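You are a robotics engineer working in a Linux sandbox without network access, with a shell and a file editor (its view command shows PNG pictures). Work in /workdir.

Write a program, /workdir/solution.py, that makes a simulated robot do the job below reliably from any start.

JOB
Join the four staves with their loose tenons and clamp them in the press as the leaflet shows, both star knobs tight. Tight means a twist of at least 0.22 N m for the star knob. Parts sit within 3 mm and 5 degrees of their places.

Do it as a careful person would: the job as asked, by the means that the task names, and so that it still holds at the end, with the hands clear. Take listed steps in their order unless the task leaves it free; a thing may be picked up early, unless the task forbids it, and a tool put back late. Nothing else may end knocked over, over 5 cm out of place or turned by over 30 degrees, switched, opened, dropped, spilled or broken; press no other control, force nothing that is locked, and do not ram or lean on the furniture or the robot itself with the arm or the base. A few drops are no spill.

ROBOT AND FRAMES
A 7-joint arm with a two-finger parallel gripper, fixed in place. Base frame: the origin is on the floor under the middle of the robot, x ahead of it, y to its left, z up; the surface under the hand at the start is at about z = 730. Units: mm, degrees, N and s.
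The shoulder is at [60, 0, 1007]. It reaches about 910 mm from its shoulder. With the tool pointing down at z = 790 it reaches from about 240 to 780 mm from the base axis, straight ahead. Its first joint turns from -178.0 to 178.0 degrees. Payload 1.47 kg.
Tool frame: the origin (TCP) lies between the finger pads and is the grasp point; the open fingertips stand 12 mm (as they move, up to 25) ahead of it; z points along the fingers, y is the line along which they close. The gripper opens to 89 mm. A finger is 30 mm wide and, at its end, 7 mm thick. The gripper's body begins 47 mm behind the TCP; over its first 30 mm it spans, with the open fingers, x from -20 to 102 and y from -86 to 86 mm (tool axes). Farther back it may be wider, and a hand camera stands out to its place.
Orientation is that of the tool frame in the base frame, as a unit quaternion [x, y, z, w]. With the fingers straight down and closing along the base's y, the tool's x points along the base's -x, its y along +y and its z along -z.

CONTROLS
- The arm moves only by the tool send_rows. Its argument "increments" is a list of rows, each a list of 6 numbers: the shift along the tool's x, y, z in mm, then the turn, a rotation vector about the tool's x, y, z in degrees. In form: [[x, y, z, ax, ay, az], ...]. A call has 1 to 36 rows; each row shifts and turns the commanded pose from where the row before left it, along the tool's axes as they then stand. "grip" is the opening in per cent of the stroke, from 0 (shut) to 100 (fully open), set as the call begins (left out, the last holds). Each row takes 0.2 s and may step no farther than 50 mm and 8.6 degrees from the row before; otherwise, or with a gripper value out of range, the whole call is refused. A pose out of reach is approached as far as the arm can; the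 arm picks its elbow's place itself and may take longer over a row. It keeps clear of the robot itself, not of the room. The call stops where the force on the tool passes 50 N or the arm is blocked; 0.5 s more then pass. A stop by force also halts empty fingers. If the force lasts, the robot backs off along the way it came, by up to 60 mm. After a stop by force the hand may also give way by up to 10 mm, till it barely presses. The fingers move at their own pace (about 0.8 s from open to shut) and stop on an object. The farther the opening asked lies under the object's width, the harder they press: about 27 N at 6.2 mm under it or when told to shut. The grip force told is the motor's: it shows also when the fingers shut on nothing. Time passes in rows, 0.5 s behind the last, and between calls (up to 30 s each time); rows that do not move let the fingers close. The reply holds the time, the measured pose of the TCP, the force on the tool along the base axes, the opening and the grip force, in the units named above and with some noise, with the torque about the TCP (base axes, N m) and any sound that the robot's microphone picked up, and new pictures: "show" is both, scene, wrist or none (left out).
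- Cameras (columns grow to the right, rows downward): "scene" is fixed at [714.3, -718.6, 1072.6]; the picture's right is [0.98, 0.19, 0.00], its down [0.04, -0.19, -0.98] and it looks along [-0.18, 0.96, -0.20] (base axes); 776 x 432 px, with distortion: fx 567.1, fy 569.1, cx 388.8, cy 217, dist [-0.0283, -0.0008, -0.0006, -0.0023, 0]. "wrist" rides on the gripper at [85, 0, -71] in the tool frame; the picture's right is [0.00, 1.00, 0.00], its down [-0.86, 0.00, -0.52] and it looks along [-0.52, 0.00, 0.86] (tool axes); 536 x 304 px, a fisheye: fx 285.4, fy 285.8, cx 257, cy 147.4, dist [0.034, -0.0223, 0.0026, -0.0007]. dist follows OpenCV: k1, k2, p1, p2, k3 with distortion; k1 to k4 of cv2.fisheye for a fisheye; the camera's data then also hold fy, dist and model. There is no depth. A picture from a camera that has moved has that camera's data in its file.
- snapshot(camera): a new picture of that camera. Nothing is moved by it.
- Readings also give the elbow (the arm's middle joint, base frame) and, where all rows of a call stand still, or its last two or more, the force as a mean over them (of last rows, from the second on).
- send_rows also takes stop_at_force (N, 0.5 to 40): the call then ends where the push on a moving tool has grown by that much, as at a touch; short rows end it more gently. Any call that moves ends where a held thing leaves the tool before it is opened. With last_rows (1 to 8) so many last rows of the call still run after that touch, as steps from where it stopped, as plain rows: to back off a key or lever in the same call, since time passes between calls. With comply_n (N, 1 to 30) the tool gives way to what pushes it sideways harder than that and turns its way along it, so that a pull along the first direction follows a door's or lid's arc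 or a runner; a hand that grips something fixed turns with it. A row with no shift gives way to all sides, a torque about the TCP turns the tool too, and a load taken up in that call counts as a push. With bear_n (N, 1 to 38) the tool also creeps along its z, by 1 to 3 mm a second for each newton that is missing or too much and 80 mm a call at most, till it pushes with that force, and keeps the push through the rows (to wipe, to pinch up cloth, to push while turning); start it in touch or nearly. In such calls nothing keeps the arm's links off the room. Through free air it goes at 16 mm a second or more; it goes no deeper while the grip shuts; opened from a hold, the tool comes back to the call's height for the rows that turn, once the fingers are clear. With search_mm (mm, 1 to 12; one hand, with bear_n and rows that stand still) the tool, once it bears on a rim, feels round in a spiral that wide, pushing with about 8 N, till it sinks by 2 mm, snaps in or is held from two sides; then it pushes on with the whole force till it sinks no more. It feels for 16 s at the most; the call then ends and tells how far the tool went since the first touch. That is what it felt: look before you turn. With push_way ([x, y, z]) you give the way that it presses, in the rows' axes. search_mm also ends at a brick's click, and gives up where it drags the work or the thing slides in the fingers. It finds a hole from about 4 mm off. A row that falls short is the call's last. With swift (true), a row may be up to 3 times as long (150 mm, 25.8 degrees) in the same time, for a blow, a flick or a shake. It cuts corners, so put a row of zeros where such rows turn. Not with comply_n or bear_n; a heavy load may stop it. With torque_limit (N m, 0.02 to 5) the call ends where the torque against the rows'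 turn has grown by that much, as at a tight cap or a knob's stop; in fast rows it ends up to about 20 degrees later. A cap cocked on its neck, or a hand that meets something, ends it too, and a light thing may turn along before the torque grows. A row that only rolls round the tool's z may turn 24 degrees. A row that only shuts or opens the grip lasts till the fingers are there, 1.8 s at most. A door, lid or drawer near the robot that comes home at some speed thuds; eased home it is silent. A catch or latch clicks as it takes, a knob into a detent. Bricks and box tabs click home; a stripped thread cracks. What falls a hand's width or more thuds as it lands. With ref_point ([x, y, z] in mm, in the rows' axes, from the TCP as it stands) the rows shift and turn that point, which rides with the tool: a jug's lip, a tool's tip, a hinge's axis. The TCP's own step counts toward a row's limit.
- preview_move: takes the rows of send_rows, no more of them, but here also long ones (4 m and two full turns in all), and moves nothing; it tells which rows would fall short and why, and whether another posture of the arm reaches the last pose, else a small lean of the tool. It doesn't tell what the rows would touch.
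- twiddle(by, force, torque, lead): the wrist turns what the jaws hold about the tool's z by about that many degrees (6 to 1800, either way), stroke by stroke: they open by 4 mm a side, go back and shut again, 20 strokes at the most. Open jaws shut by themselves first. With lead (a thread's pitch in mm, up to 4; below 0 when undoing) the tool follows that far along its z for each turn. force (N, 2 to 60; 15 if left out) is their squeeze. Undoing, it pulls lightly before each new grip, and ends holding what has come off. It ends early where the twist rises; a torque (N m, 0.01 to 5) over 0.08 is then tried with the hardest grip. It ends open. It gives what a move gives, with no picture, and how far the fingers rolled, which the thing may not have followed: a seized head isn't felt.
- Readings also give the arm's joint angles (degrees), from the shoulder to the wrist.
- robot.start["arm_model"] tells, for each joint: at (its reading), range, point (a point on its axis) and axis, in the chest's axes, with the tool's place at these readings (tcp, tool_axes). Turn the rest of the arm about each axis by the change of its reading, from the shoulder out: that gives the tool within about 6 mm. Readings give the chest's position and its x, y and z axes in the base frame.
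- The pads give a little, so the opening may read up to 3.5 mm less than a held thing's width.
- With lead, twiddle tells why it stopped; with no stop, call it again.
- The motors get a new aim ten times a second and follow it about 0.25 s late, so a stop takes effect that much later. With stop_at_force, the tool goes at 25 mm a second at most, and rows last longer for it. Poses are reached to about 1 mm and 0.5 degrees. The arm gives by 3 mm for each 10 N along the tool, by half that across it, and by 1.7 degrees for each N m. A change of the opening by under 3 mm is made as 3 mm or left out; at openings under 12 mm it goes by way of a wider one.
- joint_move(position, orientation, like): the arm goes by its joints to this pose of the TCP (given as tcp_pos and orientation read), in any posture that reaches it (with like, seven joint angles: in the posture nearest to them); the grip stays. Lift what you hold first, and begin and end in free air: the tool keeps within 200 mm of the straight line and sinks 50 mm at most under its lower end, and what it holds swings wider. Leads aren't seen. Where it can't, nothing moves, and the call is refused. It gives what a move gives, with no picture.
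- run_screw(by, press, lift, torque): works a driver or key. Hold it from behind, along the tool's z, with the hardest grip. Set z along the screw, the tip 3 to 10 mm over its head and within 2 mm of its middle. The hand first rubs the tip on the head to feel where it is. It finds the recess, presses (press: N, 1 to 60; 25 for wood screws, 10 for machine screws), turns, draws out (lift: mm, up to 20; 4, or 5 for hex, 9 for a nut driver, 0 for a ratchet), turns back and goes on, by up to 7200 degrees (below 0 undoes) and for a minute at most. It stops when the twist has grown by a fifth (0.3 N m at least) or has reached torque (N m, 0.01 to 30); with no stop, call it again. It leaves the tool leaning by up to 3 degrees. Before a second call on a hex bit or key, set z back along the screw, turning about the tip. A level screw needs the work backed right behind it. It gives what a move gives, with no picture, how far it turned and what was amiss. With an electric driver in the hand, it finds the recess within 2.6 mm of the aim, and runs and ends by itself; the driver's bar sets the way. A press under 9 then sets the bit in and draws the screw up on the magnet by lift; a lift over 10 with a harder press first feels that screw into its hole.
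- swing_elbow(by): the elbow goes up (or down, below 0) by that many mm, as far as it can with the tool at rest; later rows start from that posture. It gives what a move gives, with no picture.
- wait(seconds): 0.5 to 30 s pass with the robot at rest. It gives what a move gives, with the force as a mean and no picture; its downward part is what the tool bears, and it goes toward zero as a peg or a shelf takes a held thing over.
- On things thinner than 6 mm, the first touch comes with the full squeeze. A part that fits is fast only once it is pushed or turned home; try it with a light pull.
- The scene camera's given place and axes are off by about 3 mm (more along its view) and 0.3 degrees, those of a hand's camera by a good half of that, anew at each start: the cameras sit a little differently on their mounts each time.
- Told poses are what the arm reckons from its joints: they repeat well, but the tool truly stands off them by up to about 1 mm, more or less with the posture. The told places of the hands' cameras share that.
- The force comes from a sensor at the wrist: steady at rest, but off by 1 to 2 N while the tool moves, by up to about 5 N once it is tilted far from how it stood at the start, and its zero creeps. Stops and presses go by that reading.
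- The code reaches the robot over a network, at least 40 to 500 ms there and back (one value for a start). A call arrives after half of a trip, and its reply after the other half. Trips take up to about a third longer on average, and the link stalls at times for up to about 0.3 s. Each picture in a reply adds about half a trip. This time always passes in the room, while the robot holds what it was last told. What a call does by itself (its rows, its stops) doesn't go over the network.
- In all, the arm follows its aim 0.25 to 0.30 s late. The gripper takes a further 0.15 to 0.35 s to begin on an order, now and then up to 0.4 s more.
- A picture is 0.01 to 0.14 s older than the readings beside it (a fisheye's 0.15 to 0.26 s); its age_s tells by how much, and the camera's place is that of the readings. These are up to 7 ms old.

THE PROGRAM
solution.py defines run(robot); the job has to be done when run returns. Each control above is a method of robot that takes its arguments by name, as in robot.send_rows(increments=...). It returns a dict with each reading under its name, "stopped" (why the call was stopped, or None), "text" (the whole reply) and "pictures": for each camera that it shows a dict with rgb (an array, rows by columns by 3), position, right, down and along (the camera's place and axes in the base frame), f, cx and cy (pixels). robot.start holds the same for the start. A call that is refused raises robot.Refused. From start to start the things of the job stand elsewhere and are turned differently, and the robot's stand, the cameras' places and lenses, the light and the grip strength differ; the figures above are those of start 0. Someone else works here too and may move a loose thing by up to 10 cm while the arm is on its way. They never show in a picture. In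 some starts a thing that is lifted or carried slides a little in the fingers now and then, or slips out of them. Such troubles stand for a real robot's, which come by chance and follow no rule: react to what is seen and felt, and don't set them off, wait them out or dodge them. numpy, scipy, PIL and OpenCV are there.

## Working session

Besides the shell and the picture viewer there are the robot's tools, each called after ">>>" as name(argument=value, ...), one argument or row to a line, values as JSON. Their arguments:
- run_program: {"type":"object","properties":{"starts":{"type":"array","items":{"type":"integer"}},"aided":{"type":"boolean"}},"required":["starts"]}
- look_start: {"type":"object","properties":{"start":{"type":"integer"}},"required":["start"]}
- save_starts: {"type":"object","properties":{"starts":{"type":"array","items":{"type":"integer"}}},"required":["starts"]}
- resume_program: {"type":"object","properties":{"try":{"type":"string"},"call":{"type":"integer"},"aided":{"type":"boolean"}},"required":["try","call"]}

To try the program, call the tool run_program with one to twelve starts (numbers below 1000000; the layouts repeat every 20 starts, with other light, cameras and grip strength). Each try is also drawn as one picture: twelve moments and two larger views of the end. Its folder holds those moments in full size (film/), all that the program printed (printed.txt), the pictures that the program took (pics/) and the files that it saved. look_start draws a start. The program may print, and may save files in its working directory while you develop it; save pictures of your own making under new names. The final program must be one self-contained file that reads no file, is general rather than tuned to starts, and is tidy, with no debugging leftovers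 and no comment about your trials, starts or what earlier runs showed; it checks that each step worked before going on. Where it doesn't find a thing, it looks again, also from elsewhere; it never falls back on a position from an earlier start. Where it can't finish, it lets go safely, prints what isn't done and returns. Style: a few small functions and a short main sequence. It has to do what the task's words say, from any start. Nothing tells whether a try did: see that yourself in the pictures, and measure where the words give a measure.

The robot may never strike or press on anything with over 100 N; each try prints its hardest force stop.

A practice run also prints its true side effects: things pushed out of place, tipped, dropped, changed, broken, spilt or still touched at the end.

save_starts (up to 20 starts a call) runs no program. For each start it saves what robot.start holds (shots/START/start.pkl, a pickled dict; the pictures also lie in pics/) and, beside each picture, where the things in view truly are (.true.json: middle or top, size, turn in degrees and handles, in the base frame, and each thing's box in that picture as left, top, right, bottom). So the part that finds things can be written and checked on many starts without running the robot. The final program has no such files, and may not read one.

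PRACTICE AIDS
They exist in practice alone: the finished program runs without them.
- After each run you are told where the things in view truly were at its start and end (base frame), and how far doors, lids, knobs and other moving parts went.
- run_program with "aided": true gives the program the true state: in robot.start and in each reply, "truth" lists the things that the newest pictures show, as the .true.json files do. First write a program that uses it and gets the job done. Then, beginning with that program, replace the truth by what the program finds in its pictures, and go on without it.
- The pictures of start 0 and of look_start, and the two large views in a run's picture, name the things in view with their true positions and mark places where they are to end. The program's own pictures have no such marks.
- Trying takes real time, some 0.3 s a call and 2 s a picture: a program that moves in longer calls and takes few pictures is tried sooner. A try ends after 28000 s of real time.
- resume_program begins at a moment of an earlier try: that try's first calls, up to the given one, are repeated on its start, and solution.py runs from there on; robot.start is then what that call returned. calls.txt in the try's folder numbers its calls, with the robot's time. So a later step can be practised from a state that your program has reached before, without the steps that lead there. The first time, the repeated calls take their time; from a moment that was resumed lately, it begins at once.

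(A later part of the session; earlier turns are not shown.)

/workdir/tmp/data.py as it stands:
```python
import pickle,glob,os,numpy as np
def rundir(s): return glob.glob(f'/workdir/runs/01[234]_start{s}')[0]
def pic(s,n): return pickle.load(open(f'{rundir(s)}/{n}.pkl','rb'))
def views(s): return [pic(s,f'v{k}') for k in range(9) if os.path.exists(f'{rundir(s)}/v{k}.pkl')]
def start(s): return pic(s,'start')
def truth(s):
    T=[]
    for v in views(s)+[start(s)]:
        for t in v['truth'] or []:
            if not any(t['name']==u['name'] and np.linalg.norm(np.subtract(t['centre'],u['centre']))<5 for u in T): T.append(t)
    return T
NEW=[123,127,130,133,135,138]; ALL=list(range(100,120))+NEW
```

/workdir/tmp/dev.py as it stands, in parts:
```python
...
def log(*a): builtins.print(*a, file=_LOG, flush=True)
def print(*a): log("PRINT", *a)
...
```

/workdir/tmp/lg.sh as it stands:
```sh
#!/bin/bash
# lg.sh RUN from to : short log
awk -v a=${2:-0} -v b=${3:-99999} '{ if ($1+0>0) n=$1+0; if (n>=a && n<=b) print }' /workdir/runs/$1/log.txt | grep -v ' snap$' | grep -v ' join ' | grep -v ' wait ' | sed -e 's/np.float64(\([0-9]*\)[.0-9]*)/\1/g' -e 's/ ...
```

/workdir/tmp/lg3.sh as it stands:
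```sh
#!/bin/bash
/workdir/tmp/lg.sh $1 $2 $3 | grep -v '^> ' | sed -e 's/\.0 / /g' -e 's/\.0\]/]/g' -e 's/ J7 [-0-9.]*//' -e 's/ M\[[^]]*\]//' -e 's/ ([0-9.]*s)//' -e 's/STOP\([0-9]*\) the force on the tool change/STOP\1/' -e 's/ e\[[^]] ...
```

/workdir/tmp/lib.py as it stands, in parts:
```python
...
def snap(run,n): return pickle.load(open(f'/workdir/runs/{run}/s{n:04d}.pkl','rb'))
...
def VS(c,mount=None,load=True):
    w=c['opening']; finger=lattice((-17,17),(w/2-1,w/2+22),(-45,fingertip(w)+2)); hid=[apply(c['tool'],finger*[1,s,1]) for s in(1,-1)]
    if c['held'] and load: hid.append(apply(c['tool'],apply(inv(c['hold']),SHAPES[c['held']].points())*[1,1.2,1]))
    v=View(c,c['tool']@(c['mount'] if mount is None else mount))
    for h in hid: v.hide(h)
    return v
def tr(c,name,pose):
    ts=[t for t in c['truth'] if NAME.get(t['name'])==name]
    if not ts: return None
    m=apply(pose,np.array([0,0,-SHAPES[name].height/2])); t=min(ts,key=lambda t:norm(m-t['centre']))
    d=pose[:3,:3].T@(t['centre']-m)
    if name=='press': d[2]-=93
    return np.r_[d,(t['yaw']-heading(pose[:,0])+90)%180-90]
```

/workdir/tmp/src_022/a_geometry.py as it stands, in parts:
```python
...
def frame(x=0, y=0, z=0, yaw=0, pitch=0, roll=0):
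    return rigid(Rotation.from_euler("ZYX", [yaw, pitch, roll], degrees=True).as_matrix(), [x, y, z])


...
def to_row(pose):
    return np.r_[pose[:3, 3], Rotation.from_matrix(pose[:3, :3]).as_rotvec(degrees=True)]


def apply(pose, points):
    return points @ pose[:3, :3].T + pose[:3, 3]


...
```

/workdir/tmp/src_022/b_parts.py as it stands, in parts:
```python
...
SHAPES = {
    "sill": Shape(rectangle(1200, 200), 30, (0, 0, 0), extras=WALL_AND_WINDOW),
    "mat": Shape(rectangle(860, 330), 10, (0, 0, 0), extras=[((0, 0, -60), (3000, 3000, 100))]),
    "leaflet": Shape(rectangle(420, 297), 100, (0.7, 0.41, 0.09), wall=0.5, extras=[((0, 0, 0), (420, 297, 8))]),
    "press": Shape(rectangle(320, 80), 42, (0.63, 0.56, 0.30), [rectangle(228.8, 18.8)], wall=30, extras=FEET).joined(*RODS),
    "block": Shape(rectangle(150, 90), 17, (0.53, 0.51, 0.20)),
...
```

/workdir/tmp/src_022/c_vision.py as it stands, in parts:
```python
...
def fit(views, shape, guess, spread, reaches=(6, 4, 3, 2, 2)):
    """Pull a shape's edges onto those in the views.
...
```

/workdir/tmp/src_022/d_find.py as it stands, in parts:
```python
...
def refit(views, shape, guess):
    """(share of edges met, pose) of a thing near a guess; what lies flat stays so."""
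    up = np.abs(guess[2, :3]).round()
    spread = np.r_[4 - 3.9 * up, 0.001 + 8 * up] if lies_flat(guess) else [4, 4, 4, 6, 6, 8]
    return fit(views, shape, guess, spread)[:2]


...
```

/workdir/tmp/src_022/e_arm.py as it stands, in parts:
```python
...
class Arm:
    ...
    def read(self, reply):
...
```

```bash
cd /workdir/tmp; bash lg3.sh 022_start411 0 175 | cut -c1-150; head -5 ../runs/022_start411/log.txt
```

```text
==== survey () @call 0
find: press met 0.52 [504.9 -59.3 781.9] y-90.5 t0 T-
find: press met 0.52 [503.1 -57.5 781.9] y-90.4 t0 T[505 -60 854] y-90 t0 d[2.5 1.9 93.1]
find: press met 0.50 [504.4 -57.2 781.9] y-90.6 t0 T-
find: press met 0.52 [503.2 -57.9 781.9] y-90.5 t0 T[505 -60 854] y-90 t0 d[2.1 1.8 93.1]
find: press met 0.70 [503.8 -57.6 781.9] y-90.6 t0 T-
 109 send5 t172 [503.5 -57.9 881.7] F[-0.4 -0.1 -0.1] op88.8 
 112 send5 t175 [503.8 -58 1050.3] F[-0.6 -0.3 -0.2] op88.8 
 119 send5 t187 [504 -58 881.9] F[-0.2 -0.2 0.2] op88.8 
 122 send5 t191 [503.5 -57.6 1050.2] F[-0.6 -0.5 -0.1] op88.8 
calibrate: [1.2 0.69 -5.13 -0.22 0.04 -0.29] [504.6 -61.1 782.3] y-90.3 t0 T[505 -60 854] y-90 t0 d[-1.1 0.4 92.7]
refit: mat met 0.55 [454.6 -61. 740.2] y-90.1 t0 moved [-0. -3.1 -0.1 0.2] T-
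find: block met 0.88 [539.1 -355.9 757.3] y-90.3 t0 T-
find: walnut met 0.76 [467.2 225.9 782.2] y86.5 t0 T[467 227 761] y-93 t0 d[1. 0.2 -0.2]
find: maple met 0.80 [315.4 274.1 774.2] y-90.1 t0 T[315 275 757] y-90 t0 d[-0.9 -0.4 -0.2]
find: cherry met 0.80 [565.3 243.5 776.2] y-90.3 t0 T[565 245 758] y-90 t0 d[-1.5 -0.4 -0.2]
find: bar met 0.77 [311.3 -288.2 762.2] y-78.6 t0 T[312 -288 751] y102 t0 d[-0.1 0.7 -0.2]
find: beech met 0.80 [405.8 332.1 778.3] y-81.3 t0 T[405 333 759] y-81 t0 d[-1.1 -0.7 -0.3]
find: spacer met 0.80 [462.2 -293.7 750.2] y-36.2 t0 T[463 -293 745] y-91 t0 d[0.3 1. -0.2]
find: spacer met 0.78 [442.4 -249.6 750.2] y-33.3 t0 T[443 -249 745] y71 t0 d[0.1 0.8 -0.2]
find: knob met 0.70 [419.6 -458.4 763.2] y-1.1 t0 T[421 -458 752] y-60 t0 d[1.4 0.4 0.3]
find: knob met 0.75 [728.3 -465.9 753.2] y-27.6 t0 T[731 -464 741] y92 t0 d[1.5 3. -0.7]
==== assemble (Step(part=walnut landmark=press x=0 z=30 depth=12),) @call 122
refit: walnut met 0.73 [467.1 225.8 782.2] y86.5 t0 moved [-0.2 0. 0. -0.1] T[467 227 761] y-93 t0 d[1.2 0.2 -0.2]
darkness_of_holes: 0.00
easiest_grasp: cost 4.4 face [0. 0. 1.] lean 0 at [40. 0. 2.9] open 40
 130 send8 g44 t237 [464.8 185.7 875.4] F[-0.7 0.1 0] op39.9 
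refit: walnut met 0.83 [467.5 225.2 782.2] y86.4 t0 moved [-0.5 -0.4 0. -0.1] T[467 227 761] y-93 t0 d[1.7 0.6 -0.2]
 133 send4 t240 [464.7 185.1 814.9] F[-0.7 -0.6 0.1] op39.9 
 134 send8 {stop_at_force: 8} t243 [465.3 185.6 784.8] F[-0.4 -0.6 0.2] op39.9 
 135 send1 g0 t244 [465.2 185.7 785] F[-0.3 -0.5 -0.3] op18 
 136 send4 t246 [465.2 185.2 804.9] F[-0.7 0.1 -1] op18 
 137 send12 t249 [465.2 184.8 1069.9] F[0 -0.3 -1.4] op18 
 140 snap walnut T[376 52 1047] y-90 t0 d[2. -0.6 0.8]
refit: press met 0.75 [504.8 -61.4 782.3] y-90.3 t0 moved [0.3 0.2 -0. -0. ] T[505 -60 854] y-90 t0 d[-1.4 0.2 92.7]
 142 send5 t261 [504.5 -21.6 874.6] F[-0.4 -0.2 -1.4] op18 
 144 snap walnut T[506 -61 852] y90 t0 d[-0.2 1.3 0.8]
refit: press met 0.73 [504.7 -61.4 782.3] y-90.3 t0 moved [-0. -0.1 0. 0. ] T[505 -60 854] y-90 t0 d[-1.4 0.3 92.7]
 145 send17 t267 [498.7 -21.5 838.9] F[-0.5 -0.3 -1.1] op18 
 146 send16 {stop_at_force: 2.5} t270 [498.9 -21.1 827.1] F[-0.3 -0.2 -0.8] op18 STOP11
touch: 12 off [-0.7 0. 0. ]
 147 send7 t272 [505.3 -22.4 831.7] F[-0.5 0.2 -1.2] op18 
 148 send9 {stop_at_force: 2.5} t274 [505.1 -22.3 826.3] F[-0.7 -0.2 -1.1] op18 STOP6
touch: 11.2 off [0.5 -0.2 0. ]
 149 send5 t276 [503.9 -20.1 831.8] F[-0.7 -0.6 -1.4] op18 
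 150 send9 {stop_at_force: 2.5} t278 [504.7 -20.2 826.6] F[-0.3 -0.4 -0.2] op18 STOP6
touch: 11.5 off [-0.4 0.2 0. ]
 151 send5 t279 [504.1 -22.2 831.8] F[-0.8 -0.1 -1.5] op18 
 152 send9 {stop_at_force: 2.5} t282 [504 -22 826.9] F[-0.4 -0.3 -0.3] op18 STOP6
touch: 11.8 off [0.2 0. -0.1]
 153 send5 t283 [504.6 -21.6 831.7] F[-0.8 -0.2 -1.3] op18 
 154 send10 {stop_at_force: 2.5} t285 [504.6 -21.6 826.9] F[-0.7 0.2 0.4] op18 STOP6
touch: 11.8 off [-0.2 0. 0.3]
 155 send5 t287 [505.1 -22.1 832.1] F[-0.8 0.1 -1.2] op18 
 156 send9 {stop_at_force: 2.5} t289 [505.5 -22.2 826.8] F[-0.8 0.1 0.9] op18 STOP5
touch: 11.7 off [0.4 -0.3 -0.5]
 157 send5 t291 [505.8 -21.6 832.1] F[-0.6 -0.2 -1.2] op18 
 158 send10 {stop_at_force: 2.5} t293 [505.1 -21.8 826.8] F[-0.4 -0.3 -0.3] op18 STOP7
touch: 11.7 off [-0. 0.7 0.4]
 159 send5 t295 [505.6 -22.7 832.1] F[-0.7 -0.1 -1.6] op18 
 160 send10 {stop_at_force: 2.5} t297 [505.4 -22.4 827] F[-1.4 0.1 1] op18 STOP6
touch: 11.9 off [-0.6 -0.5 -0.1]
 161 send3 {bear_n: 10 search_mm: 4} t302 [504.2 -23.2 818.1] F[-0.6 -0.1 0.5] op18 STOP3 it sank and bears again or 
 162 send3 {stop_at_force: 5} t303 [504.3 -23.1 818.1] F[-0.4 -0.2 -0.2] op18 STOP3
 163 send3 {stop_at_force: 5} t305 [504.4 -23 818.1] F[-0.7 -0.3 0] op18 STOP3
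 164 send3 {stop_at_force: 5} t306 [504.4 -22.9 818] F[-0.9 0 0.5] op18 STOP3
 165 send3 {stop_at_force: 5} t307 [504.4 -22.8 818] F[-1.1 -0.4 0.5] op18 STOP3
 166 send3 {stop_at_force: 5} t309 [504.4 -22.7 818] F[-0.7 -0.5 0.1] op18 STOP3
 167 send3 {stop_at_force: 5} t310 [504.4 -22.7 818] F[-1 -0.4 0.5] op18 STOP3
 168 send3 {stop_at_force: 5} t312 [504.3 -22.8 818.2] F[-0.9 -0.3 0.3] op18 STOP3
 169 send1 g35 t313 [504.3 -22.8 818.2] F[-0.8 -0.2 0.2] op32.4 
 170 send5 t315 [504.2 -23 903.7] F[-0.2 0.2 -0.6] op32.4 
 173 send8 t319 [503.6 -22.7 1049.8] F[-0.6 -0.2 0] op32.4 
refit: walnut met 0.59 [504.1 -60.2 812.3] y-90.4 t0 moved [-1.2 -0.6 0. -0.1] T[505 -62 798] y90 t3 d[1.8 0.9 6.7]
==== assemble (Step(part=tenon landmark=walnut x=-70 z=15 depth=15),) @call 173
==== survey () @call 0
  1 join  t3 [560.2, 14.4, 1053.8] e[ 0.4  0.3 -0.4] F[0.1, 0.1, 0.0] M[0.0, 0.01, 0.0] op88.8 J3 -0.7 J7 -108.7 
  2 wait  t4 [559.9, 14.4, 1054.1] e[ 0.1  0.3 -0.1] F[-0.1, 0.1, -0.1] M[-0.01, -0.02, -0.01] op88.8 J3 -0.8 J7 -108.9  mean force: [-0.09, 0.05, -0.13]
  3 snap
  4 join  t7 [534.3, -157.5, 1054.2] e[-0.2  0.2  0. ] F[-0.7, -0.2, -0.2] M[0.04, -0.1, -0.04] op88.8 J3 -0.8 J7 -108.9 
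```

```bash
cd /workdir/tmp; cat > g1.py <<'EOF'
import re,glob,sys,collections
D={'walnut':12,'tenon':15,'maple':15,'cherry':15,'beech':15,'bar':47,'spacer':25,'knob':7.5}
out=collections.defaultdict(list)
for f in sorted(sum((glob.glob(f'/workdir/runs/{r}_start*/log.txt') for r in sys.argv[1:]),[])):
    L=open(f).read().split('\n'); i=0
    for i,l in enumerate(L):
        m=re.match(r'> seat (\w+) tool goal \[(.*?)\]',l)
        if not m: continue
        name=m[1]; z0=float(m[2].split()[2]); rim=None; last=None; srch=0; stops=0
        for j in range(i+1,len(L)):
            k=L[j]
            if k.startswith('PRINT') or k.startswith('===='): last=None; break
            if k.startswith('touch:'):
                v=float(k.split()[1])
                if rim is None: rim=v; first=True
                elif first and abs(rim-D[name])>2.5: rim=v; first=False
                else: first=False
                stops=0
            if "'grip'" in k: break
            mm=re.search(r' t\d+ \[(.*?)\]',k)
            if mm: last=float(mm[1].split(',')[2]); srch+='search_mm' in k; stops+="'stop_at_force': 5" in k
        if last is not None: out[name].append(f"{last-(z0+rim-D[name]):.1f}"+'s'*srch+(f'/{stops}' if stops>2 else '')+(f'({f[14:17]}.{f[23:26]})' if last-(z0+rim-D[name])>1.6 else ''))
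for k,v in out.items(): print(k,' '.join(v))
EOF
python g1.py 021 022
```

```text
walnut -0.3 0.1 -1.1s -2.6s -0.5s -0.6s -0.3s -0.7s -0.2s -1.2ss -0.2s 0.0 -1.4sss/3 3.1s/7(022.411) -0.3s -0.7s -0.1 2.5ss/6(022.416) 0.1 0.2 0.1s
tenon 0.1 -0.5 -0.5 -0.2 -0.6 -0.3 -0.4 -0.5 -0.5 -0.6 -0.5 -0.4 -0.4 -0.6 -0.7 -0.7 -0.4 -0.6 -0.5 -0.2 -0.5 -0.3 -0.8 -0.4 -0.1 -0.5 -0.3 -0.4 -0.4 -0.6 -0.5 -0.7 -0.7 -0.1 -0.6 -0.6 -0.6 -0.6 -0.4 -0.6 -0.3 -0.4 -0.7 -0.5 -0.1 -0.4 -0.5 -0.7 -0.5 -0.8 -0.2 -0.4 -0.5 -0.5 -0.6 -0.6 -0.6 -0.7 -0.5 -0.3 -0.4 -0.2 -0.5 -0.5 -0.3 -0.3 -0.2 -0.6 0.8 -1.5s -0.5ssss/3 -0.7 -0.5 -0.8 -0.5 0.0 -0.5 -0.4 -0.4 -0.4 0.9 -1.5s 0.8 0.0 -0.5 -0.3 -0.3 -0.5
maple 0.5 0.5 0.8 0.5 0.5 0.3 0.7 0.8 0.7 0.8 0.6 0.4 0.6 0.7 0.6 0.5
cherry 0.7 0.7 0.4 0.6 0.6 0.6 0.3 0.7 0.4 0.5 0.8 0.6
beech 0.4 0.5 0.4 0.7 0.3 0.6 0.5 0.9 0.4 0.7
bar 0.6 0.3 0.1 0.3 0.5 0.2 -0.1 0.2 0.2 0.4
spacer 0.3 0.1 0.3 0.1 0.4 0.2 0.2 0.3 0.4 0.1 -0.1 0.3 0.1 0.2 0.3 0.0 0.3 0.3 0.0 0.1
knob 0.1 -0.2 -0.2 -0.1 -0.1 -0.1 -0.2 -0.1 -0.1 -0.4 1.0 -0.2 0.0 0.6 -0.2 0.0 1.2 0.0
```

```bash
cd /workdir/tmp; bash lg3.sh 022_start416 47 120 | cut -c1-150
```

```text
 47 send5 t58 [435.1 353.5 1050.8] F[0 0.1 0] op88.9 
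calibrate: [-2.97 -0.29 6.37 -0.14 0.03 0.21] [434.9 350. 783.3] y-45.2 t0 T[435 350 854] y-45 t0 d[0. 0.1 91.7]
refit: mat met 0.57 [399.8 314.6 741.3] y-45 t0 moved [-2.8 -4.4 -0. 0.1] T-
find: block met 0.71 [668. 165.8 758.3] y-44.6 t0 T-
find: walnut met 0.77 [208.9 555.1 783.3] y-45.1 t0 T[209 555 761] y-45 t0 d[0.1 0. -1.3]
find: maple met 0.77 [102.3 448.8 775.3] y-45.3 t0 T[103 449 757] y-45 t0 d[0.4 0.7 -1.3]
find: cherry met 0.72 [83. 556.5 777.3] y-29.1 t0 T[83 556 758] y-29 t0 d[0.2 -0.4 -1.3]
find: bar met 0.80 [324.9 240.9 763.3] y-45.2 t0 T[325 240 751] y-45 t0 d[0.8 -0.6 -1.3]
find: beech met 0.72 [100.8 382.2 779.3] y126.2 t0 T[101 383 759] y126 t0 d[0.5 -0.6 -1.3]
find: spacer met 0.70 [644.6 -16. 751.3] y-1.2 t0 T[645 -16 745] y-16 t0 d[0.4 0. -1.3]
find: spacer met 0.69 [344.3 139.5 751.3] y26.4 t0 T[345 139 745] y-116 t0 d[0.4 -0.8 -1.3]
find: knob met 0.69 [698. 19.9 764.3] y54.7 t0 T[698 20 752] y-64 t0 d[0.1 0.1 -0.8]
find: knob met 0.67 [587.5 -94.1 764.3] y10 t0 T[588 -94 752] y-170 t0 d[0.5 0. -0.8]
==== assemble (Step(part=walnut landmark=press x=0 z=30 depth=12),) @call 47
refit: walnut met 0.71 [208.7 554.8 783.3] y-45.2 t0 moved [0. -0.3 0. -0. ] T[209 555 761] y-45 t0 d[0.1 0.3 -1.3]
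darkness_of_holes: 0.00
easiest_grasp: cost 0 face [0. 0. 1.] lean 0 at [-0. 0. 2.9] open 40
 55 send8 g44 t100 [209.7 554.6 876.3] F[0.1 0 0.3] op39.5 
refit: walnut met 0.78 [208.3 555.4 783.3] y-45.2 t0 moved [-0.8 0.1 -0. -0. ] T[209 555 761] y-45 t0 d[0.8 0.2 -1.3]
 58 send4 t102 [208.9 555.7 815.6] F[0.6 0.2 0.1] op39.5 
 59 send7 {stop_at_force: 8} t104 [208.9 555.4 785.9] F[-0.3 0.1 0.1] op39.5 
 60 send1 g0 t106 [209 555.4 785.9] F[-0.1 0.2 -0.1] op17.9 
 61 send4 t107 [209.5 555.6 805.3] F[0 0 -1.1] op17.9 
DROP lift walnut 199
 62 send5 t109 [210.5 555 1004.1] F[0.2 0.2 -0.9] op17.9 
 63 send2 t110 [211.5 554.1 1004] F[0.1 0 -0.9] op17.9 
 64 send7 g35 t112 [216.8 549.9 1043.6] F[0.3 0.2 0.1] op31.7 heard: thud
 65 send1 g0 t113 [216.8 549.9 1043.7] F[0.5 0.4 -0.1] op0 
PRINT the walnut slipped out of the fingers
 66 send1 g15 t115 [216.9 549.9 1043.6] F[0.3 0.3 0] op14 
refit: walnut met 0.28 [206. 558.6 783.3] y-45.4 t0 moved [-3.9 0.6 0. -0.1] T[213 551 761] y-50 t0 d[10.3 -0.4 -1.3]
find: walnut met 0.70 [212.9 550.6 783.3] y130.1 t0 T[213 551 761] y-50 t0 d[0.3 -0.3 -1.3]
darkness_of_holes: 0.00
easiest_grasp: cost 0 face [0. 0. 1.] lean 0 at [-0. 0. 2.9] open 40
 74 send8 g44 t130 [213 550.3 876] F[0.1 0.4 0.4] op40 
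refit: walnut met 0.85 [213.2 551.1 783.3] y130 t0 moved [0.2 -0.5 0. -0.1] T[213 551 761] y-50 t0 d[0.1 0.2 -1.3]
 77 send4 t132 [213.8 551 815.7] F[0.3 0 0.2] op40 
 78 send7 {stop_at_force: 8} t134 [213.8 550.8 785.9] F[0.2 0.2 0.2] op40 
 79 send1 g0 t136 [213.8 550.9 786] F[0 0 0.2] op17.9 
 80 send4 t137 [214.9 550.1 806] F[0.2 -0.2 -1.5] op17.9 
 81 send12 t140 [215.5 549.2 1070.1] F[-0.1 -0.2 -1.1] op17.9 
 84 snap walnut T[392 210 1045] y-45 t1 d[0.5 -0.2 -0.9]
refit: press met 0.76 [435.6 348.8 783.3] y-45.3 t0 moved [1.3 -0.3 -0. -0.1] T[435 350 854] y-45 t0 d[-1.3 0.4 91.7]
 86 send5 t150 [435 349.2 875.7] F[0.3 -0.2 -1] op17.9 
 88 snap walnut T[436 348 852] y134 t1 d[0.8 -0.3 -0.3]
refit: press met 0.76 [435.8 348.9 783.3] y-45.4 t0 moved [0. 0.1 -0. -0.1] T[435 350 854] y-45 t0 d[-1.3 0.2 91.7]
 89 send17 t155 [440.2 352.6 840.3] F[0.1 0.2 -0.9] op17.9 
 90 send16 {stop_at_force: 2.5} t158 [439.6 353.2 828] F[-0.2 -0.4 0.7] op17.9 STOP11
touch: 12 off [-0.2 -0.2 0.2]
 91 send7 t160 [435.3 349.1 832.9] F[0.1 0.2 -0.9] op17.9 
 92 send10 {stop_at_force: 2.5} t162 [435.5 349.3 826.8] F[0.6 -0.3 -1] op17.9 STOP7
touch: 10.8 off [-0.1 0.1 -0.2]
 93 send5 t164 [434.6 349.8 833.7] F[0.5 -0.2 -1] op17.9 
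 94 send9 {stop_at_force: 2.5} t166 [435 350.1 825.4] F[0.4 0.2 -1.2] op17.9 STOP8
touch: 9.4 off [-0.3 0.3 -0.2]
 95 send6 t168 [434.7 348.6 833] F[0 -0.1 -1.3] op17.9 
 96 send10 {stop_at_force: 2.5} t170 [435.3 349.3 826.6] F[1 0.7 -1.5] op17.9 STOP7
touch: 10.6 off [0.1 0.9 -0.1]
 97 send5 t171 [434.6 348.2 834] F[0.2 -0.1 -1.4] op17.9 
 98 send10 {stop_at_force: 2.5} t173 [434.7 348.3 830.1] F[0.1 -0.3 -0.9] op17.9 STOP5
touch: 14.1 off [-0.2 -1.2 0.3]
 99 send4 t174 [435.3 349.4 833.5] F[0 -0.3 -1.3] op17.9 
 100 send9 {stop_at_force: 2.5} t176 [435.2 349.6 830.3] F[0.3 0 -0.5] op17.9 STOP4
touch: 14.3 off [0.4 0.1 0. ]
 101 send4 t177 [436.1 349.2 833.5] F[0.3 -0.2 -1.2] op17.9 
 102 send10 {stop_at_force: 2.5} t179 [436 349.8 828.4] F[0 -0.2 -0.8] op17.9 STOP6
touch: 12.4 off [-0.1 -0.1 -0.1]
 103 send4 t180 [436.4 348.4 833.5] F[0.2 -0.5 -1.2] op17.9 
 104 send10 {stop_at_force: 2.5} t182 [436.7 347.9 828.1] F[0.2 -0.3 -1] op17.9 STOP7
touch: 12.1 off [-0.7 -0. -0.1]
 105 send3 {bear_n: 10 search_mm: 4} t191 [436.6 346.1 821.2] F[0.4 0.1 0.7] op17.9 STOP3 it sank and bears again or 
 106 send5 {stop_at_force: 5} t192 [436.6 346.1 821.2] F[0.4 0.1 0.8] op17.9 STOP4
 107 send5 {stop_at_force: 5} t193 [436.6 346.1 821.2] F[0.4 -0.3 0.6] op17.9 STOP3
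 108 send3 {bear_n: 10 search_mm: 4} t211 [437 346 818.5] F[-8.7 -2.5 8.2] op17.9 
 109 send3 {stop_at_force: 5} t212 [436.8 345.5 818.5] F[-0.3 -0.8 0.8] op17.9 STOP3
 110 send3 {stop_at_force: 5} t213 [436.8 345.7 818.5] F[-0.1 -0.2 0.2] op17.9 STOP3
 111 send3 {stop_at_force: 5} t214 [436.7 345.7 818.5] F[0.1 -0.3 -0.1] op17.9 STOP3
 112 send3 {stop_at_force: 5} t216 [436.7 345.7 818.5] F[-0.2 -0.7 0.5] op17.9 STOP3
 113 send1 g35 t217 [436.7 345.7 818.4] F[0.2 -0.4 -0.5] op31.7 
 114 send5 t218 [435.9 345.7 904.2] F[0 -0.2 -0.1] op31.7 
 117 send8 t222 [435.8 344.9 1050.8] F[0 -0.4 0] op31.7 
refit: walnut met 0.37 [438.2 347.6 813.3] y-45.1 t0 moved [2.6 0.8 0. 0.3] T[439 347 798] y135 t3 d[1. 0.2 5.7]
==== assemble (Step(part=tenon landmark=walnut x=-70 z=15 depth=15),) @call 117
```

```bash
cd /workdir/tmp; cat > g2.py <<'EOF'
from lib import *
import re,collections
out=collections.defaultdict(list)
for f in sorted(sum((glob.glob(f'/workdir/runs/{r}_start*/log.txt') for r in sys.argv[1:]),[])):
    run=f.split('/')[3]; L=open(f).read().split('\n')
    for i,l in enumerate(L):
        m=re.match(r'> seat (\w+) ',l)
        if not m or m[1]=='tenon': continue
        name=m[1]
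        pr=[k for k in L[:i] if k.startswith('refit: press')][-1]
        pos=[float(x) for x in re.search(r'\[(.*?)\]',pr)[1].split()]; yaw=float(re.search(r'\] y(\S+)',pr)[1])
        st=[k for k in L[:i] if k.startswith('====')][-1]; x,z=[float(v) for v in re.search(r'x=(\S+), z=(\S+),',st).groups()]
        n=None
        for k in L[i+1:]:
            if k.startswith('PRINT') or k.startswith('===='): break
            mm=re.match(r'\s+(\d+) snap',k)
            if mm: n=int(mm[1]); break
        if n is None: continue
        c=snap(run,n); v=VS(c); goal=frame(*pos,yaw)@frame(x,0,z); sh=SHAPES[name]
        if name=='knob': continue
        m0,p0=refit([v],sh,goal)
        m1,p1,_=fit([v],sh,goal,[4,4,4,.01,4,4],(10,8,6,4,3,2,2))
        ends=apply(inv(goal)@p1,np.array([[sh.length/2,0,0],[-sh.length/2,0,0]]))
        t=tr(c,name,goal)
        out[name].append(f'{run[:3]}.{run[-3:]} flat {m0:.2f} {to_row(inv(goal)@p0)[:2].round(1)} free {m1:.2f} z {ends[:,2].round(1)} xy {ends.mean(0)[:2].round(1)} T{t[:3].round(1) if t is not None else None}')
for k,v in out.items():
    print(k); print('\n'.join(v))
EOF
python g2.py 021 022 | sed -e 's/  */ /g' | awk 'length<200' | head -110
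```

```text
walnut
021.401 flat 0.70 [0.8 0.5] free 0.73 z [-0.6 -1. ] xy [1.2 0.4] T[ 0.3 0.3 -0.2]
021.402 flat 0.73 [ 0.1 -0.1] free 0.77 z [-0.6 1.8] xy [ 0. -0.] T[-1.1 -0.2 -0.3]
021.404 flat 0.82 [-0.2 -0.1] free 0.83 z [-0.3 -0.2] xy [ 0. -0.1] T[0. 0. 0.2]
021.405 flat 0.82 [1.2 0.5] free 0.81 z [-0.1 -0.2] xy [1.3 0.5] T[0.8 0.6 0.6]
021.406 flat 0.84 [ 0.5 -0.3] free 0.85 z [-0. 1.1] xy [ 0.4 -0.3] T[-1.2 -0.2 0. ]
021.407 flat 0.73 [-0.3 -0.1] free 0.74 z [-0.2 0.3] xy [-0.2 -0.1] T[-0.2 0. 1.4]
021.408 flat 0.77 [-0.2 -0.8] free 0.78 z [-0.4 0.7] xy [-0.1 -0.8] T[-0.5 -0.6 -1.2]
021.410 flat 0.78 [ 0.1 -0.3] free 0.79 z [0.2 0.7] xy [-0. -0.3] T[-0.6 0. 1. ]
021.412 flat 0.71 [ 0.9 -0.7] free 0.76 z [-0.7 1.3] xy [ 1.1 -0.7] T[ 1.1 -0.5 -0.4]
022.400 flat 0.73 [-1. 0.1] free 0.77 z [-1. -0.1] xy [-0.7 0.1] T[-1.6 -0.1 -0.2]
022.401 flat 0.68 [ 0.9 -0. ] free 0.72 z [-1.3 -0.8] xy [ 1.4 -0.1] T[ 0.9 0.1 -0.3]
022.403 flat 0.67 [-1. 0.] free 0.67 z [-1.7 -0.7] xy [ 0.2 -0. ] T[-1. 0.9 -1. ]
022.409 flat 0.64 [-1.8 -0.6] free 0.67 z [1.6 1.1] xy [-0.7 -0.6] T[-2.4 -0.3 0.1]
022.411 flat 0.60 [-1.1 -0.6] free 0.77 z [ 6.8 -2.5] xy [-1.6 -0.3] T[0.6 0.3 6.7]
022.413 flat 0.79 [1.2 0.4] free 0.73 z [2.3 0.8] xy [-0.9 0.4] T[ 1.9 -0.4 0.1]
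022.414 flat 0.80 [ 0.4 -0.5] free 0.80 z [ 0.1 -1.4] xy [ 0.5 -0.6] T[-0.2 -0.1 0.1]
022.415 flat 0.80 [-0.4 -0.1] free 0.81 z [-0. -0.1] xy [-0.4 -0.1] T[-1.1 -0. 0.3]
022.416 flat 0.38 [2.6 0.8] free 0.64 z [12.1 -2.4] xy [2.4 0.5] T[3.6 0.9 5.7]
022.417 flat 0.74 [-0.8 -0.1] free 0.78 z [-0.7 0.4] xy [-0.7 -0.1] T[-1.2 -0.2 -0.5]
022.418 flat 0.73 [-0.4 -0.4] free 0.76 z [-0.7 -0.4] xy [-0.2 -0.4] T[-0.3 0.3 -1.1]
022.419 flat 0.77 [0.2 2. ] free 0.78 z [-0. -0.4] xy [0.1 2. ] T[ 1.1 1.9 -0.1]
maple
021.401 flat 0.72 [ 0.5 -0.3] free 0.73 z [-0.1 1.7] xy [ 0.3 -0.4] T[ 0.1 -0.6 -0.2]
021.402 flat 0.84 [-0.1 -0.6] free 0.84 z [0.4 1.1] xy [-0.4 -0.6] T[-1. -1.1 -0.2]
021.404 flat 0.86 [-1. -0.8] free 0.87 z [0.3 0.8] xy [-1.3 -0.8] T[-1.5 -0.4 0.2]
021.405 flat 0.81 [-0.7 0.5] free 0.82 z [0.7 0.4] xy [-0.8 0.5] T[-1. 1.1 0.6]
021.406 flat 0.85 [0.3 0.7] free 0.84 z [0.1 0.2] xy [0.3 0.7] T[-1.4 -0.1 0. ]
021.407 flat 0.78 [ 0.4 -0.4] free 0.78 z [0.5 1.2] xy [ 0.1 -0.5] T[ 0.1 -0.2 1.4]
021.408 flat 0.82 [ 0.1 -0.7] free 0.82 z [0.3 1.3] xy [-0.2 -0.7] T[-1. -0.6 -1.2]
021.410 flat 0.90 [ 0.1 -1.1] free 0.89 z [0.8 0.2] xy [ 0.3 -1.1] T[ 1.5 -1.8 1. ]
021.412 flat 0.78 [ 0.5 -1.2] free 0.78 z [-0.1 0.9] xy [ 0.4 -1.2] T[ 0.5 -1.5 -0.4]
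022.401 flat 0.72 [ 0.7 -0.2] free 0.70 z [0.3 2. ] xy [ 0.3 -0.3] T[-0.3 0.1 -0.3]
022.409 flat 0.83 [-0. -0.6] free 0.84 z [0.4 0.5] xy [-0.2 -0.7] T[-0.8 -1. 0.1]
022.413 flat 0.82 [0.3 0.6] free 0.83 z [0.6 0.3] xy [0.1 0.6] T[ 0.9 -0.1 0.1]
022.414 flat 0.85 [-0.2 0.3] free 0.86 z [0.3 1. ] xy [-0.5 0.3] T[-0.9 0. 0.2]
022.416 flat 0.47 [ 0.3 -0.2] free 0.84 z [12.1 -1.1] xy [-0.6 -0.4] T[ 0.1 -0.6 4.7]
022.417 flat 0.83 [ 0.2 -0. ] free 0.83 z [0.3 0.3] xy [ 0. -0.] T[ 0.1 0.4 -0.5]
022.418 flat 0.73 [-0.3 -0.7] free 0.72 z [-0.2 0.8] xy [-0.3 -0.7] T[-0.8 -0.4 -1.1]
cherry
021.401 flat 0.68 [ 0.2 -1.3] free 0.68 z [-0.2 -1. ] xy [ 0.2 -1.3] T[ 0.1 -1. -0.1]
021.402 flat 0.80 [ 0.6 -0.4] free 0.81 z [ 0.2 -0. ] xy [ 0.6 -0.4] T[-0.4 -0.5 -0.2]
021.404 flat 0.78 [ 0.4 -0.8] free 0.79 z [ 0.1 -0.7] xy [ 0.4 -0.8] T[ 0.7 -0.4 0.2]
021.405 flat 0.79 [ 0.1 -0.4] free 0.80 z [ 0.2 -0.4] xy [-0. -0.4] T[ 0.4 -0.1 0.6]
021.406 flat 0.78 [-0.1 -0.6] free 0.78 z [-0. 0.1] xy [-0.2 -0.6] T[-1.4 -0.6 0. ]
021.407 flat 0.78 [-0.9 -0.2] free 0.79 z [-0.6 0.1] xy [-1. -0.2] T[-0.4 -0.1 1.4]
021.408 flat 0.76 [-0.7 -0.5] free 0.78 z [0.8 0.4] xy [-0.5 -0.5] T[-0.1 -0.6 -1.1]
021.410 flat 0.81 [ 0. -0.7] free 0.81 z [0.2 0.3] xy [-0.1 -0.7] T[-0.7 -0.6 1.1]
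021.412 flat 0.72 [ 0. -0.6] free 0.74 z [-0.6 -0.2] xy [ 0.2 -0.6] T[-0.7 -0.4 -0.4]
022.401 flat 0.67 [ 1.4 -1.5] free 0.67 z [-0.6 -0.7] xy [ 1.6 -1.5] T[ 1.3 -2. -0.3]
022.409 flat 0.79 [-0.3 -0.6] free 0.80 z [0.3 0.4] xy [-0.4 -0.6] T[-1. -1.3 0.1]
022.414 flat 0.78 [0.2 0.1] free 0.81 z [0.3 0.8] xy [0.4 0.2] T[0.3 0.2 0.2]
beech
021.401 flat 0.68 [-0.8 0.1] free 0.69 z [-0.3 -0.5] xy [-0.5 0.1] T[-0.5 0.2 -0.1]
021.402 flat 0.67 [-0.3 -0.3] free 0.68 z [-0.2 -1. ] xy [-0.1 -0.3] T[-1.2 -0.1 -0.2]
021.404 flat 0.62 [-0.2 -1. ] free 0.63 z [ 0.3 -2. ] xy [-0.6 -1. ] T[-0.4 -1.1 0.2]
021.405 flat 0.70 [ 0. -0.8] free 0.70 z [ 0.4 -0.9] xy [-0.4 -0.8] T[ 0.3 -0.9 0.6]
021.406 flat 0.67 [-0.9 -0.7] free 0.68 z [-0.7 -1.3] xy [-0. -0.7] T[-2.1 -0.6 0. ]
021.407 flat 0.65 [-0.6 -0.8] free 0.65 z [-0.1 -0.1] xy [-0.5 -0.8] T[-0.3 -0.9 1.4]
021.408 flat 0.59 [ 0.3 -0.4] free 0.59 z [ 0.5 -1.1] xy [-0.2 -0.4] T[-0.2 -0.2 -1.1]
021.410 flat 0.68 [-1.6 -1.1] free 0.69 z [-0.8 -1.2] xy [-0.6 -1.1] T[-1.5 -1.6 1.1]
021.412 flat 0.65 [-1.1 -1.2] free 0.65 z [-0.5 -1. ] xy [-0.5 -1.2] T[-0.9 -1.3 -0.3]
022.401 flat 0.71 [ 1.1 -0.7] free 0.71 z [-1.2 -0.8] xy [ 0.6 -0.7] T[ 0.3 -0.3 -0.3]
bar
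021.401 flat 0.50 [-2. -0.2] free 0.33 z [-1.6 3.4] xy [-0.5 2.7] T[-0.4 0.5 -0.1]
021.402 flat 0.51 [-0.2 -0.4] free 0.53 z [-0.1 -0.4] xy [-0.1 -0.4] T[-0.8 0.4 -0.2]
021.404 flat 0.52 [-0.2 -0.1] free 0.41 z [-0.4 5.1] xy [-0.2 2. ] T[ 0.3 -0. 0.2]
021.405 flat 0.56 [-0. -0.1] free 0.41 z [0. 0.9] xy [-0.6 2. ] T[0.3 0.5 0.6]
021.406 flat 0.49 [-1. 0.3] free 0.50 z [-0.8 -0.4] xy [-0.1 0.4] T[-0.3 -0.1 0. ]
021.407 flat 0.48 [-1.1 -0.2] free 0.35 z [-1.1 2.8] xy [0.2 1.9] T[0.3 0.3 1.4]
021.408 flat 0.54 [-0.1 -0.1] free 0.55 z [-0.1 0.9] xy [-0.2 -0.1] T[-0.6 0. -1.1]
021.410 flat 0.55 [-0.1 0. ] free 0.56 z [-0.1 0.3] xy [-0. 0.] T[-0.6 0.6 1.1]
021.412 flat 0.56 [-1.4 -0.3] free 0.56 z [-0.3 -0.7] xy [-1. -0.3] T[-1. 0.1 -0.3]
022.401 flat 0.47 [2. 0.2] free 0.34 z [1.2 2.7] xy [0.7 2.5] T[ 0.8 0.6 -0.3]
spacer
021.401 flat 0.55 [-0.4 0.1] free 0.63 z [2.7 2.4] xy [-1.7 -0.5] T[-0.6 0.3 -0.1]
021.401 flat 0.60 [-0.1 -0.4] free 0.66 z [2.5 2.1] xy [-0.9 -0.8] T[ 0.3 -0.7 -0.1]
021.402 flat 0.65 [0.4 0.1] free 0.71 z [2.3 2.6] xy [1.3 0. ] T[ 1.1 -0.1 -0.2]
021.402 flat 0.62 [ 0.2 -0.2] free 0.69 z [2.8 2.6] xy [-0.9 -0.6] T[-0.5 -0.5 -0.2]
021.404 flat 0.64 [-1.1 -0.2] free 0.72 z [2.6 2.3] xy [-2.1 -0.6] T[-0.6 -0.2 0.2]
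021.404 flat 0.65 [1.4 0.7] free 0.71 z [2.6 2.2] xy [0.8 1.6] T[0.8 0.9 0.3]
021.405 flat 0.66 [0.2 0.2] free 0.70 z [2.8 2.4] xy [-0.7 -0.3] T[0.2 0.2 0.6]
021.405 flat 0.67 [-0.1 -0.7] free 0.72 z [2.1 2.5] xy [ 0.5 -0.3] T[ 0.3 -0.8 0.6]
021.406 flat 0.68 [0.1 0.7] free 0.72 z [2.2 1.9] xy [-0.6 0.4] T[-1.3 0.4 0. ]
021.406 flat 0.63 [-0.7 0.3] free 0.68 z [2.4 2.8] xy [0.1 0.3] T[-2.3 -0.1 0.1]
021.407 flat 0.60 [ 0. -0.1] free 0.64 z [2.8 2.5] xy [-0. -0.7] T[-0.1 -0.2 1.4]
021.407 flat 0.63 [0.6 0.3] free 0.68 z [2.5 2.1] xy [-0.3 -0.2] T[0.3 0.4 1.4]
021.408 flat 0.62 [ 0.5 -0.2] free 0.67 z [2.8 2.4] xy [-0.5 -0.6] T[ 0. -0.9 -1.1]
021.408 flat 0.57 [-0.1 -0.3] free 0.64 z [2.9 2.5] xy [-1.1 -0.6] T[-0.5 -0.8 -1.1]
021.410 flat 0.69 [-0.3 -0.4] free 0.75 z [2.6 2.3] xy [-1.3 -0.8] T[-0.8 -0.7 1.1]
021.410 flat 0.64 [0.9 0.8] free 0.70 z [3.1 2.6] xy [-0.1 0.3] T[ 0.8 -0.3 1.1]
021.412 flat 0.58 [-0.1 0.5] free 0.64 z [3.1 3.1] xy [ 0.5 -0.3] T[ 0.7 0.3 -0.3]
021.412 flat 0.58 [-0.3 0.4] free 0.64 z [2.6 2.7] xy [ 0.5 -0. ] T[ 0.4 0.5 -0.3]
022.401 flat 0.53 [-0.9 0.1] free 0.62 z [2.9 3.2] xy [ 0.7 -0.1] T[ 0.2 -0. -0.2]
022.401 flat 0.60 [-0.6 0.1] free 0.65 z [2.6 2.2] xy [-1.4 -0.3] T[-1.1 -0.5 -0.2]
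```

```bash
cd /workdir/tmp
for r in 400 409 411 413 414 415 416 417 418 419; do echo "## $r"; awk '/DROP.*tenon/{p=1} p' ../runs/022_start$r/log.txt | awk '/^====/{n++} n<1' | grep -E "^DROP|^easiest_grasp: cost|PRINT|'grip': 0.0\}|^(refit|find): tenon" | sed -e 's/np.float64//g' -e "s/'//g" -e 's/ e\[.*op/ op/' -e 's/ J3.*//' -e 's/  */ /g' -e 's/\[ /[/g' -e 's/, / /g' -e 's/ ([0-9.]*s)//' -e 's/moved [^T]*//' -e 's/ d(local).*//' -e 's/\.0 / /g' -e 's/\.0\]/]/g' | head -14 | cut -c1-110; done
```

```text
## 400
DROP lift tenon 183
 145 send1 {grip: 0.0} t254 [690.2 140.7 1028.5] op0.0
PRINT the tenon slipped out of the fingers
refit: tenon met 0.52 [722. 149.3 775.2] y-44.8 t0 T[756 112 760] y-45 t0
find: tenon met 0.38 [592.3 141.6 812.2] y-42.1 t0 T[626 186 785] y-156 t90
find: tenon met 0.49 [592.2 141.9 812.2] y-37.3 t0 T[626 186 785] y-156 t90
find: tenon met 0.59 [493.4 53.4 765.2] y-46.1 t90 T[626 186 785] y-156 t90
easiest_grasp: cost 25 face [0. 1. -0.] lean 55 at [18.6 0. 21.5] open 42
refit: tenon met 0.48 [490.7 51.6 765.2] y-43.8 t90 T[626 186 785] y-156 t90
 199 send1 {grip: 0.0} t329 [488.1 49 789.6] op0.0
PRINT the fingers did not close on the tenon properly
refit: tenon met 0.50 [491.9 52. 765.2] y-46.1 t90 T[626 186 785] y-156 t90
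find: tenon met 0.31 [465.9 119.4 792.2] y126.5 t0 T[626 186 785] y-156 t90
find: tenon met 0.51 [491.6 52.2 765.2] y-46.6 t90 T[626 186 785] y-156 t90
## 409
DROP lift tenon 135
 370 send1 {grip: 0.0} t700 [763.6 129.5 983.5] op0.0
PRINT the tenon slipped out of the fingers
refit: tenon met 0.32 [795.1 146.7 774.9] y-46.7 t0 T[878 -51 733] y-51 t90
find: tenon met 0.21 [784.5 21.2 769.9] y81.8 t0 T[878 -51 733] y-51 t90
find: tenon met 0.24 [772.7 18.2 792.9] y104.7 t0 T[878 -51 733] y-51 t90
find: tenon met 0.38 [429.7 367.2 811.9] y126.3 t0 T[456 399 812] y-45 t0
find: tenon met 0.46 [269. 278.7 780.9] y-43.7 t90 T[456 399 812] y-45 t0
find: tenon met 0.39 [407. 462.8 784.9] y-45.5 t90 T[456 399 812] y-45 t0
find: tenon met 0.61 [281.9 337.6 764.9] y-43.6 t90 T[456 399 812] y-45 t0
easiest_grasp: cost 0 face [0. 1. -0.] lean 0 at [-0. 0. 19.9] open 42
refit: tenon met 0.41 [278.8 335.3 764.9] y-45.4 t90 T[456 399 812] y-45 t0
 460 send1 {grip: 0.0} t841 [289.2 346 787.5] op0.0
PRINT the fingers did not close on the tenon properly
## 411
DROP carry tenon 0.16
 587 send1 {grip: 0.0} t1136 [388.3 -62.5 1109.7] op0.0
PRINT the tenon slipped out of the fingers
refit: tenon met 0.04 [362. -53. 770.2] y-117.9 t0 T[505 0 814] y-90 t3
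find: tenon met 0.48 [263.7 -91.1 743.2] y-90.9 t90 T[505 -140 822] y-90 t3
find: tenon met 0.50 [265.8 -122.6 764.4] y-89.1 t90 T[505 -140 822] y-90 t3
find: tenon met 0.42 [515.1 87.5 785.3] y-88.1 t90 T[505 0 814] y-90 t3
find: tenon met 0.51 [465.5 87.8 785.3] y-88.6 t90 T[505 0 814] y-90 t3
find: tenon met 0.36 [598.5 381. 733.2] y-88.7 t90 T[505 0 814] y-90 t3
find: tenon met 0.31 [601.7 377.5 760.2] y-72.9 t0 T[505 0 814] y-90 t3
PRINT the tenon is nowhere to be seen
refit: tenon met 0.04 [362.8 -53.3 770.2] y-117.9 t0 T[505 0 814] y-90 t3
find: tenon met 0.46 [264.3 -87.8 743.2] y-89.7 t90 T[505 -140 822] y-90 t3
find: tenon met 0.51 [265.3 -122.7 764.8] y-89.2 t90 T[505 -140 822] y-90 t3
## 413
DROP lift tenon 173
 239 send1 {grip: 0.0} t460 [660.6 217.6 1020.6] op0.0
PRINT the tenon slipped out of the fingers
refit: tenon met 0.57 [649.4 216.9 775. ] y-45.5 t0 T[685 183 760] y-45 t0
easiest_grasp: cost 0 face [0. 0. 1.] lean 0 at [-0. 0. 12.5] open 28
refit: tenon met 0.39 [652.4 217.2 775. ] y-46.8 t0 T[685 183 760] y-45 t0
 260 send1 {grip: 0.0} t491 [652.3 216.9 787.5] op0.0
PRINT the fingers did not close on the tenon properly
refit: tenon met 0.57 [649.3 216.9 775. ] y-47.3 t0 T[685 183 760] y-45 t0
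easiest_grasp: cost 0 face [0. 0. 1.] lean 0 at [-0. 0. 12.5] open 28
refit: tenon met 0.45 [652.6 216.8 775. ] y-50.2 t0 T[685 183 760] y-45 t0
 275 send1 {grip: 0.0} t515 [652.8 216.6 787.5] op0.0
PRINT the fingers did not close on the tenon properly
refit: tenon met 0.54 [649.3 216.5 775. ] y-49.5 t0 T[685 183 760] y-45 t0
## 414
DROP lift tenon 139
 221 send1 {grip: 0.0} t384 [557.9 -261.4 987.7] op0.0
PRINT the tenon slipped out of the fingers
refit: tenon met 0.58 [562.9 -255.9 774.9] y-91.4 t0 T[564 -305 760] y-90 t0
easiest_grasp: cost 0 face [0. 0. 1.] lean 0 at [-0. 0. 12.5] open 28
refit: tenon met 0.42 [564.7 -258.7 774.9] y-88.8 t0 T[564 -305 760] y-90 t0
 242 send1 {grip: 0.0} t408 [564.9 -258.8 787.5] op0.0
PRINT the fingers did not close on the tenon properly
refit: tenon met 0.56 [563.1 -256.3 774.9] y-91.5 t0 T[564 -305 760] y-90 t0
easiest_grasp: cost 0 face [0. 0. 1.] lean 0 at [-0. 0. 12.5] open 28
refit: tenon met 0.37 [564.1 -258.2 774.9] y-91.6 t0 T[564 -305 760] y-90 t0
 257 send1 {grip: 0.0} t427 [564.2 -258.4 787.4] op0.0
PRINT the fingers did not close on the tenon properly
refit: tenon met 0.55 [562.9 -256.5 774.9] y-92.3 t0 T[564 -305 760] y-90 t0
## 415
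DROP lift tenon 80
 99 send1 {grip: 0.0} t170 [662.5 197.2 925.6] op0.0
PRINT the tenon slipped out of the fingers
refit: tenon met 0.65 [651.1 217.7 774.7] y-47.1 t0 T[622 251 743] y-141 t90
easiest_grasp: cost 2 face [0. 0. 1.] lean 8 at [-1. 0. 14.3] open 28
refit: tenon met 0.25 [654.4 216.5 774.7] y-45.7 t0 T[687 185 760] y-45 t0
PRINT the tenon is not where it was seen
refit: tenon met 0.55 [651.8 219.8 774.7] y-46 t0 T[622 251 743] y-141 t90
find: tenon met 0.37 [604.1 241.7 742.7] y-48.2 t90 T[622 251 743] y-141 t90
find: tenon met 0.49 [714.6 214.3 786.7] y-41.5 t0 T[721 218 760] y-45 t0
find: tenon met 0.47 [714.8 213.8 786.7] y129.5 t0 T[721 218 760] y-45 t0
find: tenon met 0.41 [716.8 148.1 786.7] y-39.8 t0 T[722 149 760] y-45 t0
find: tenon met 0.46 [613.5 252.3 769.7] y125.1 t0 T[622 251 743] y-141 t90
find: tenon met 0.44 [624. 248.2 769.7] y49 t0 T[622 251 743] y-141 t90
## 416
DROP lift tenon 99
 135 send1 {grip: 0.0} t248 [611.6 179.7 948] op0.0
PRINT the tenon slipped out of the fingers
refit: tenon met 0.52 [616.9 182.1 776.3] y-47.7 t0 T[651 149 760] y-45 t0
find: tenon met 0.55 [563.4 236.3 744.3] y-57.6 t90 T[575 246 743] y-69 t90
find: tenon met 0.49 [529.3 215.2 813.3] y36.6 t0 T[575 246 743] y-69 t90
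find: tenon met 0.43 [395. 582.9 761.3] y125.1 t0 T[575 246 743] y-69 t90
find: tenon met 0.53 [338.3 465.9 786.3] y-44.5 t90 T[575 246 743] y-69 t90
find: tenon met 0.46 [338.4 465.7 786.3] y-44.4 t90 T[575 246 743] y-69 t90
find: tenon met 0.45 [469.7 507.2 761.3] y-34.4 t0 T[575 246 743] y-69 t90
PRINT the hand cannot get at the tenon
refit: tenon met 0.44 [469.2 505.6 761.3] y-33.8 t0 T[575 246 743] y-69 t90
find: tenon met 0.35 [564.3 381.8 734.3] y-44.3 t90 T[575 246 743] y-69 t90
find: tenon met 0.52 [337.1 462.9 786.3] y-44.4 t90 T[575 246 743] y-69 t90
## 417
DROP carry tenon 0.45
 125 send1 {grip: 0.0} t240 [524.7 251.9 1107.6] op0.0
PRINT the tenon slipped out of the fingers
easiest_grasp: cost 0 face [0. 0. 1.] lean 0 at [-0. 0. 12.5] open 28
 139 send1 {grip: 0.0} t266 [649.4 218.8 788.5] op5.9
refit: tenon met 0.51 [386. 398.5 827.5] y-45.8 t0 T[386 400 812] y-45 t0
## 418
DROP lift tenon 234
 117 send1 {grip: 0.0} t222 [658.2 152.4 1083.1] op0.0
PRINT the tenon slipped out of the fingers
refit: tenon met 0.54 [651.7 147. 776.1] y-47.2 t0 T[687 114 760] y-45 t0
find: tenon met 0.30 [466.3 112.4 793.1] y41.9 t0 T[687 114 760] y-45 t0
find: tenon met 0.38 [715.7 142.6 788.1] y-41.3 t0 T[721 148 760] y-45 t0
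find: tenon met 0.58 [538.2 347.8 744.1] y-59.8 t90 T[552 355 743] y108 t90
easiest_grasp: cost 0 face [0. 1. -0.] lean 0 at [-0. 0. 19.9] open 42
refit: tenon met 0.47 [538.1 349.1 744.1] y-68.2 t90 T[552 355 743] y108 t90
 170 send1 {grip: 0.0} t307 [552.6 354.9 767.8] op19.6
refit: tenon met 0.81 [527.1 46.6 744.1] y-104.8 t90 T[542 43 743] y75 t90
easiest_grasp: cost 22.5 face [0. 1. -0.] lean 45 at [16. 0. 23.2] open 42
refit: tenon met 0.69 [526.2 47. 744.1] y-104.9 t90 T[542 43 743] y75 t90
 191 send1 {grip: 0.0} t355 [526.6 47.5 773.9] op0.0
## 419
DROP lift tenon 166
 139 send1 {grip: 0.0} t267 [720 150 1013.1] op0.0
PRINT the tenon slipped out of the fingers
refit: tenon met 0.56 [721.9 151.2 775.1] y-45.1 t0 T[756 183 760] y-45 t0
easiest_grasp: cost 0 face [0. 0. 1.] lean 0 at [-0. 0. 12.5] open 28
refit: tenon met 0.36 [719.6 151.8 775.1] y-48.3 t0 T[756 183 760] y-45 t0
 160 send1 {grip: 0.0} t303 [719.7 152.1 787.8] op0.0
PRINT the fingers did not close on the tenon properly
refit: tenon met 0.55 [721.8 151.1 775.1] y-46.2 t0 T[756 183 760] y-45 t0
easiest_grasp: cost 0 face [0. 0. 1.] lean 0 at [-0. 0. 12.5] open 28
refit: tenon met 0.21 [723.3 147.9 775.1] y-46.8 t0 T[757 114 760] y-45 t0
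PRINT the tenon is not where it was seen
refit: tenon met 0.56 [721.4 150.8 775.1] y-45.8 t0 T[756 183 760] y-45 t0
easiest_grasp: cost 0 face [0. 0. 1.] lean 0 at [-0. 0. 12.5] open 28
```

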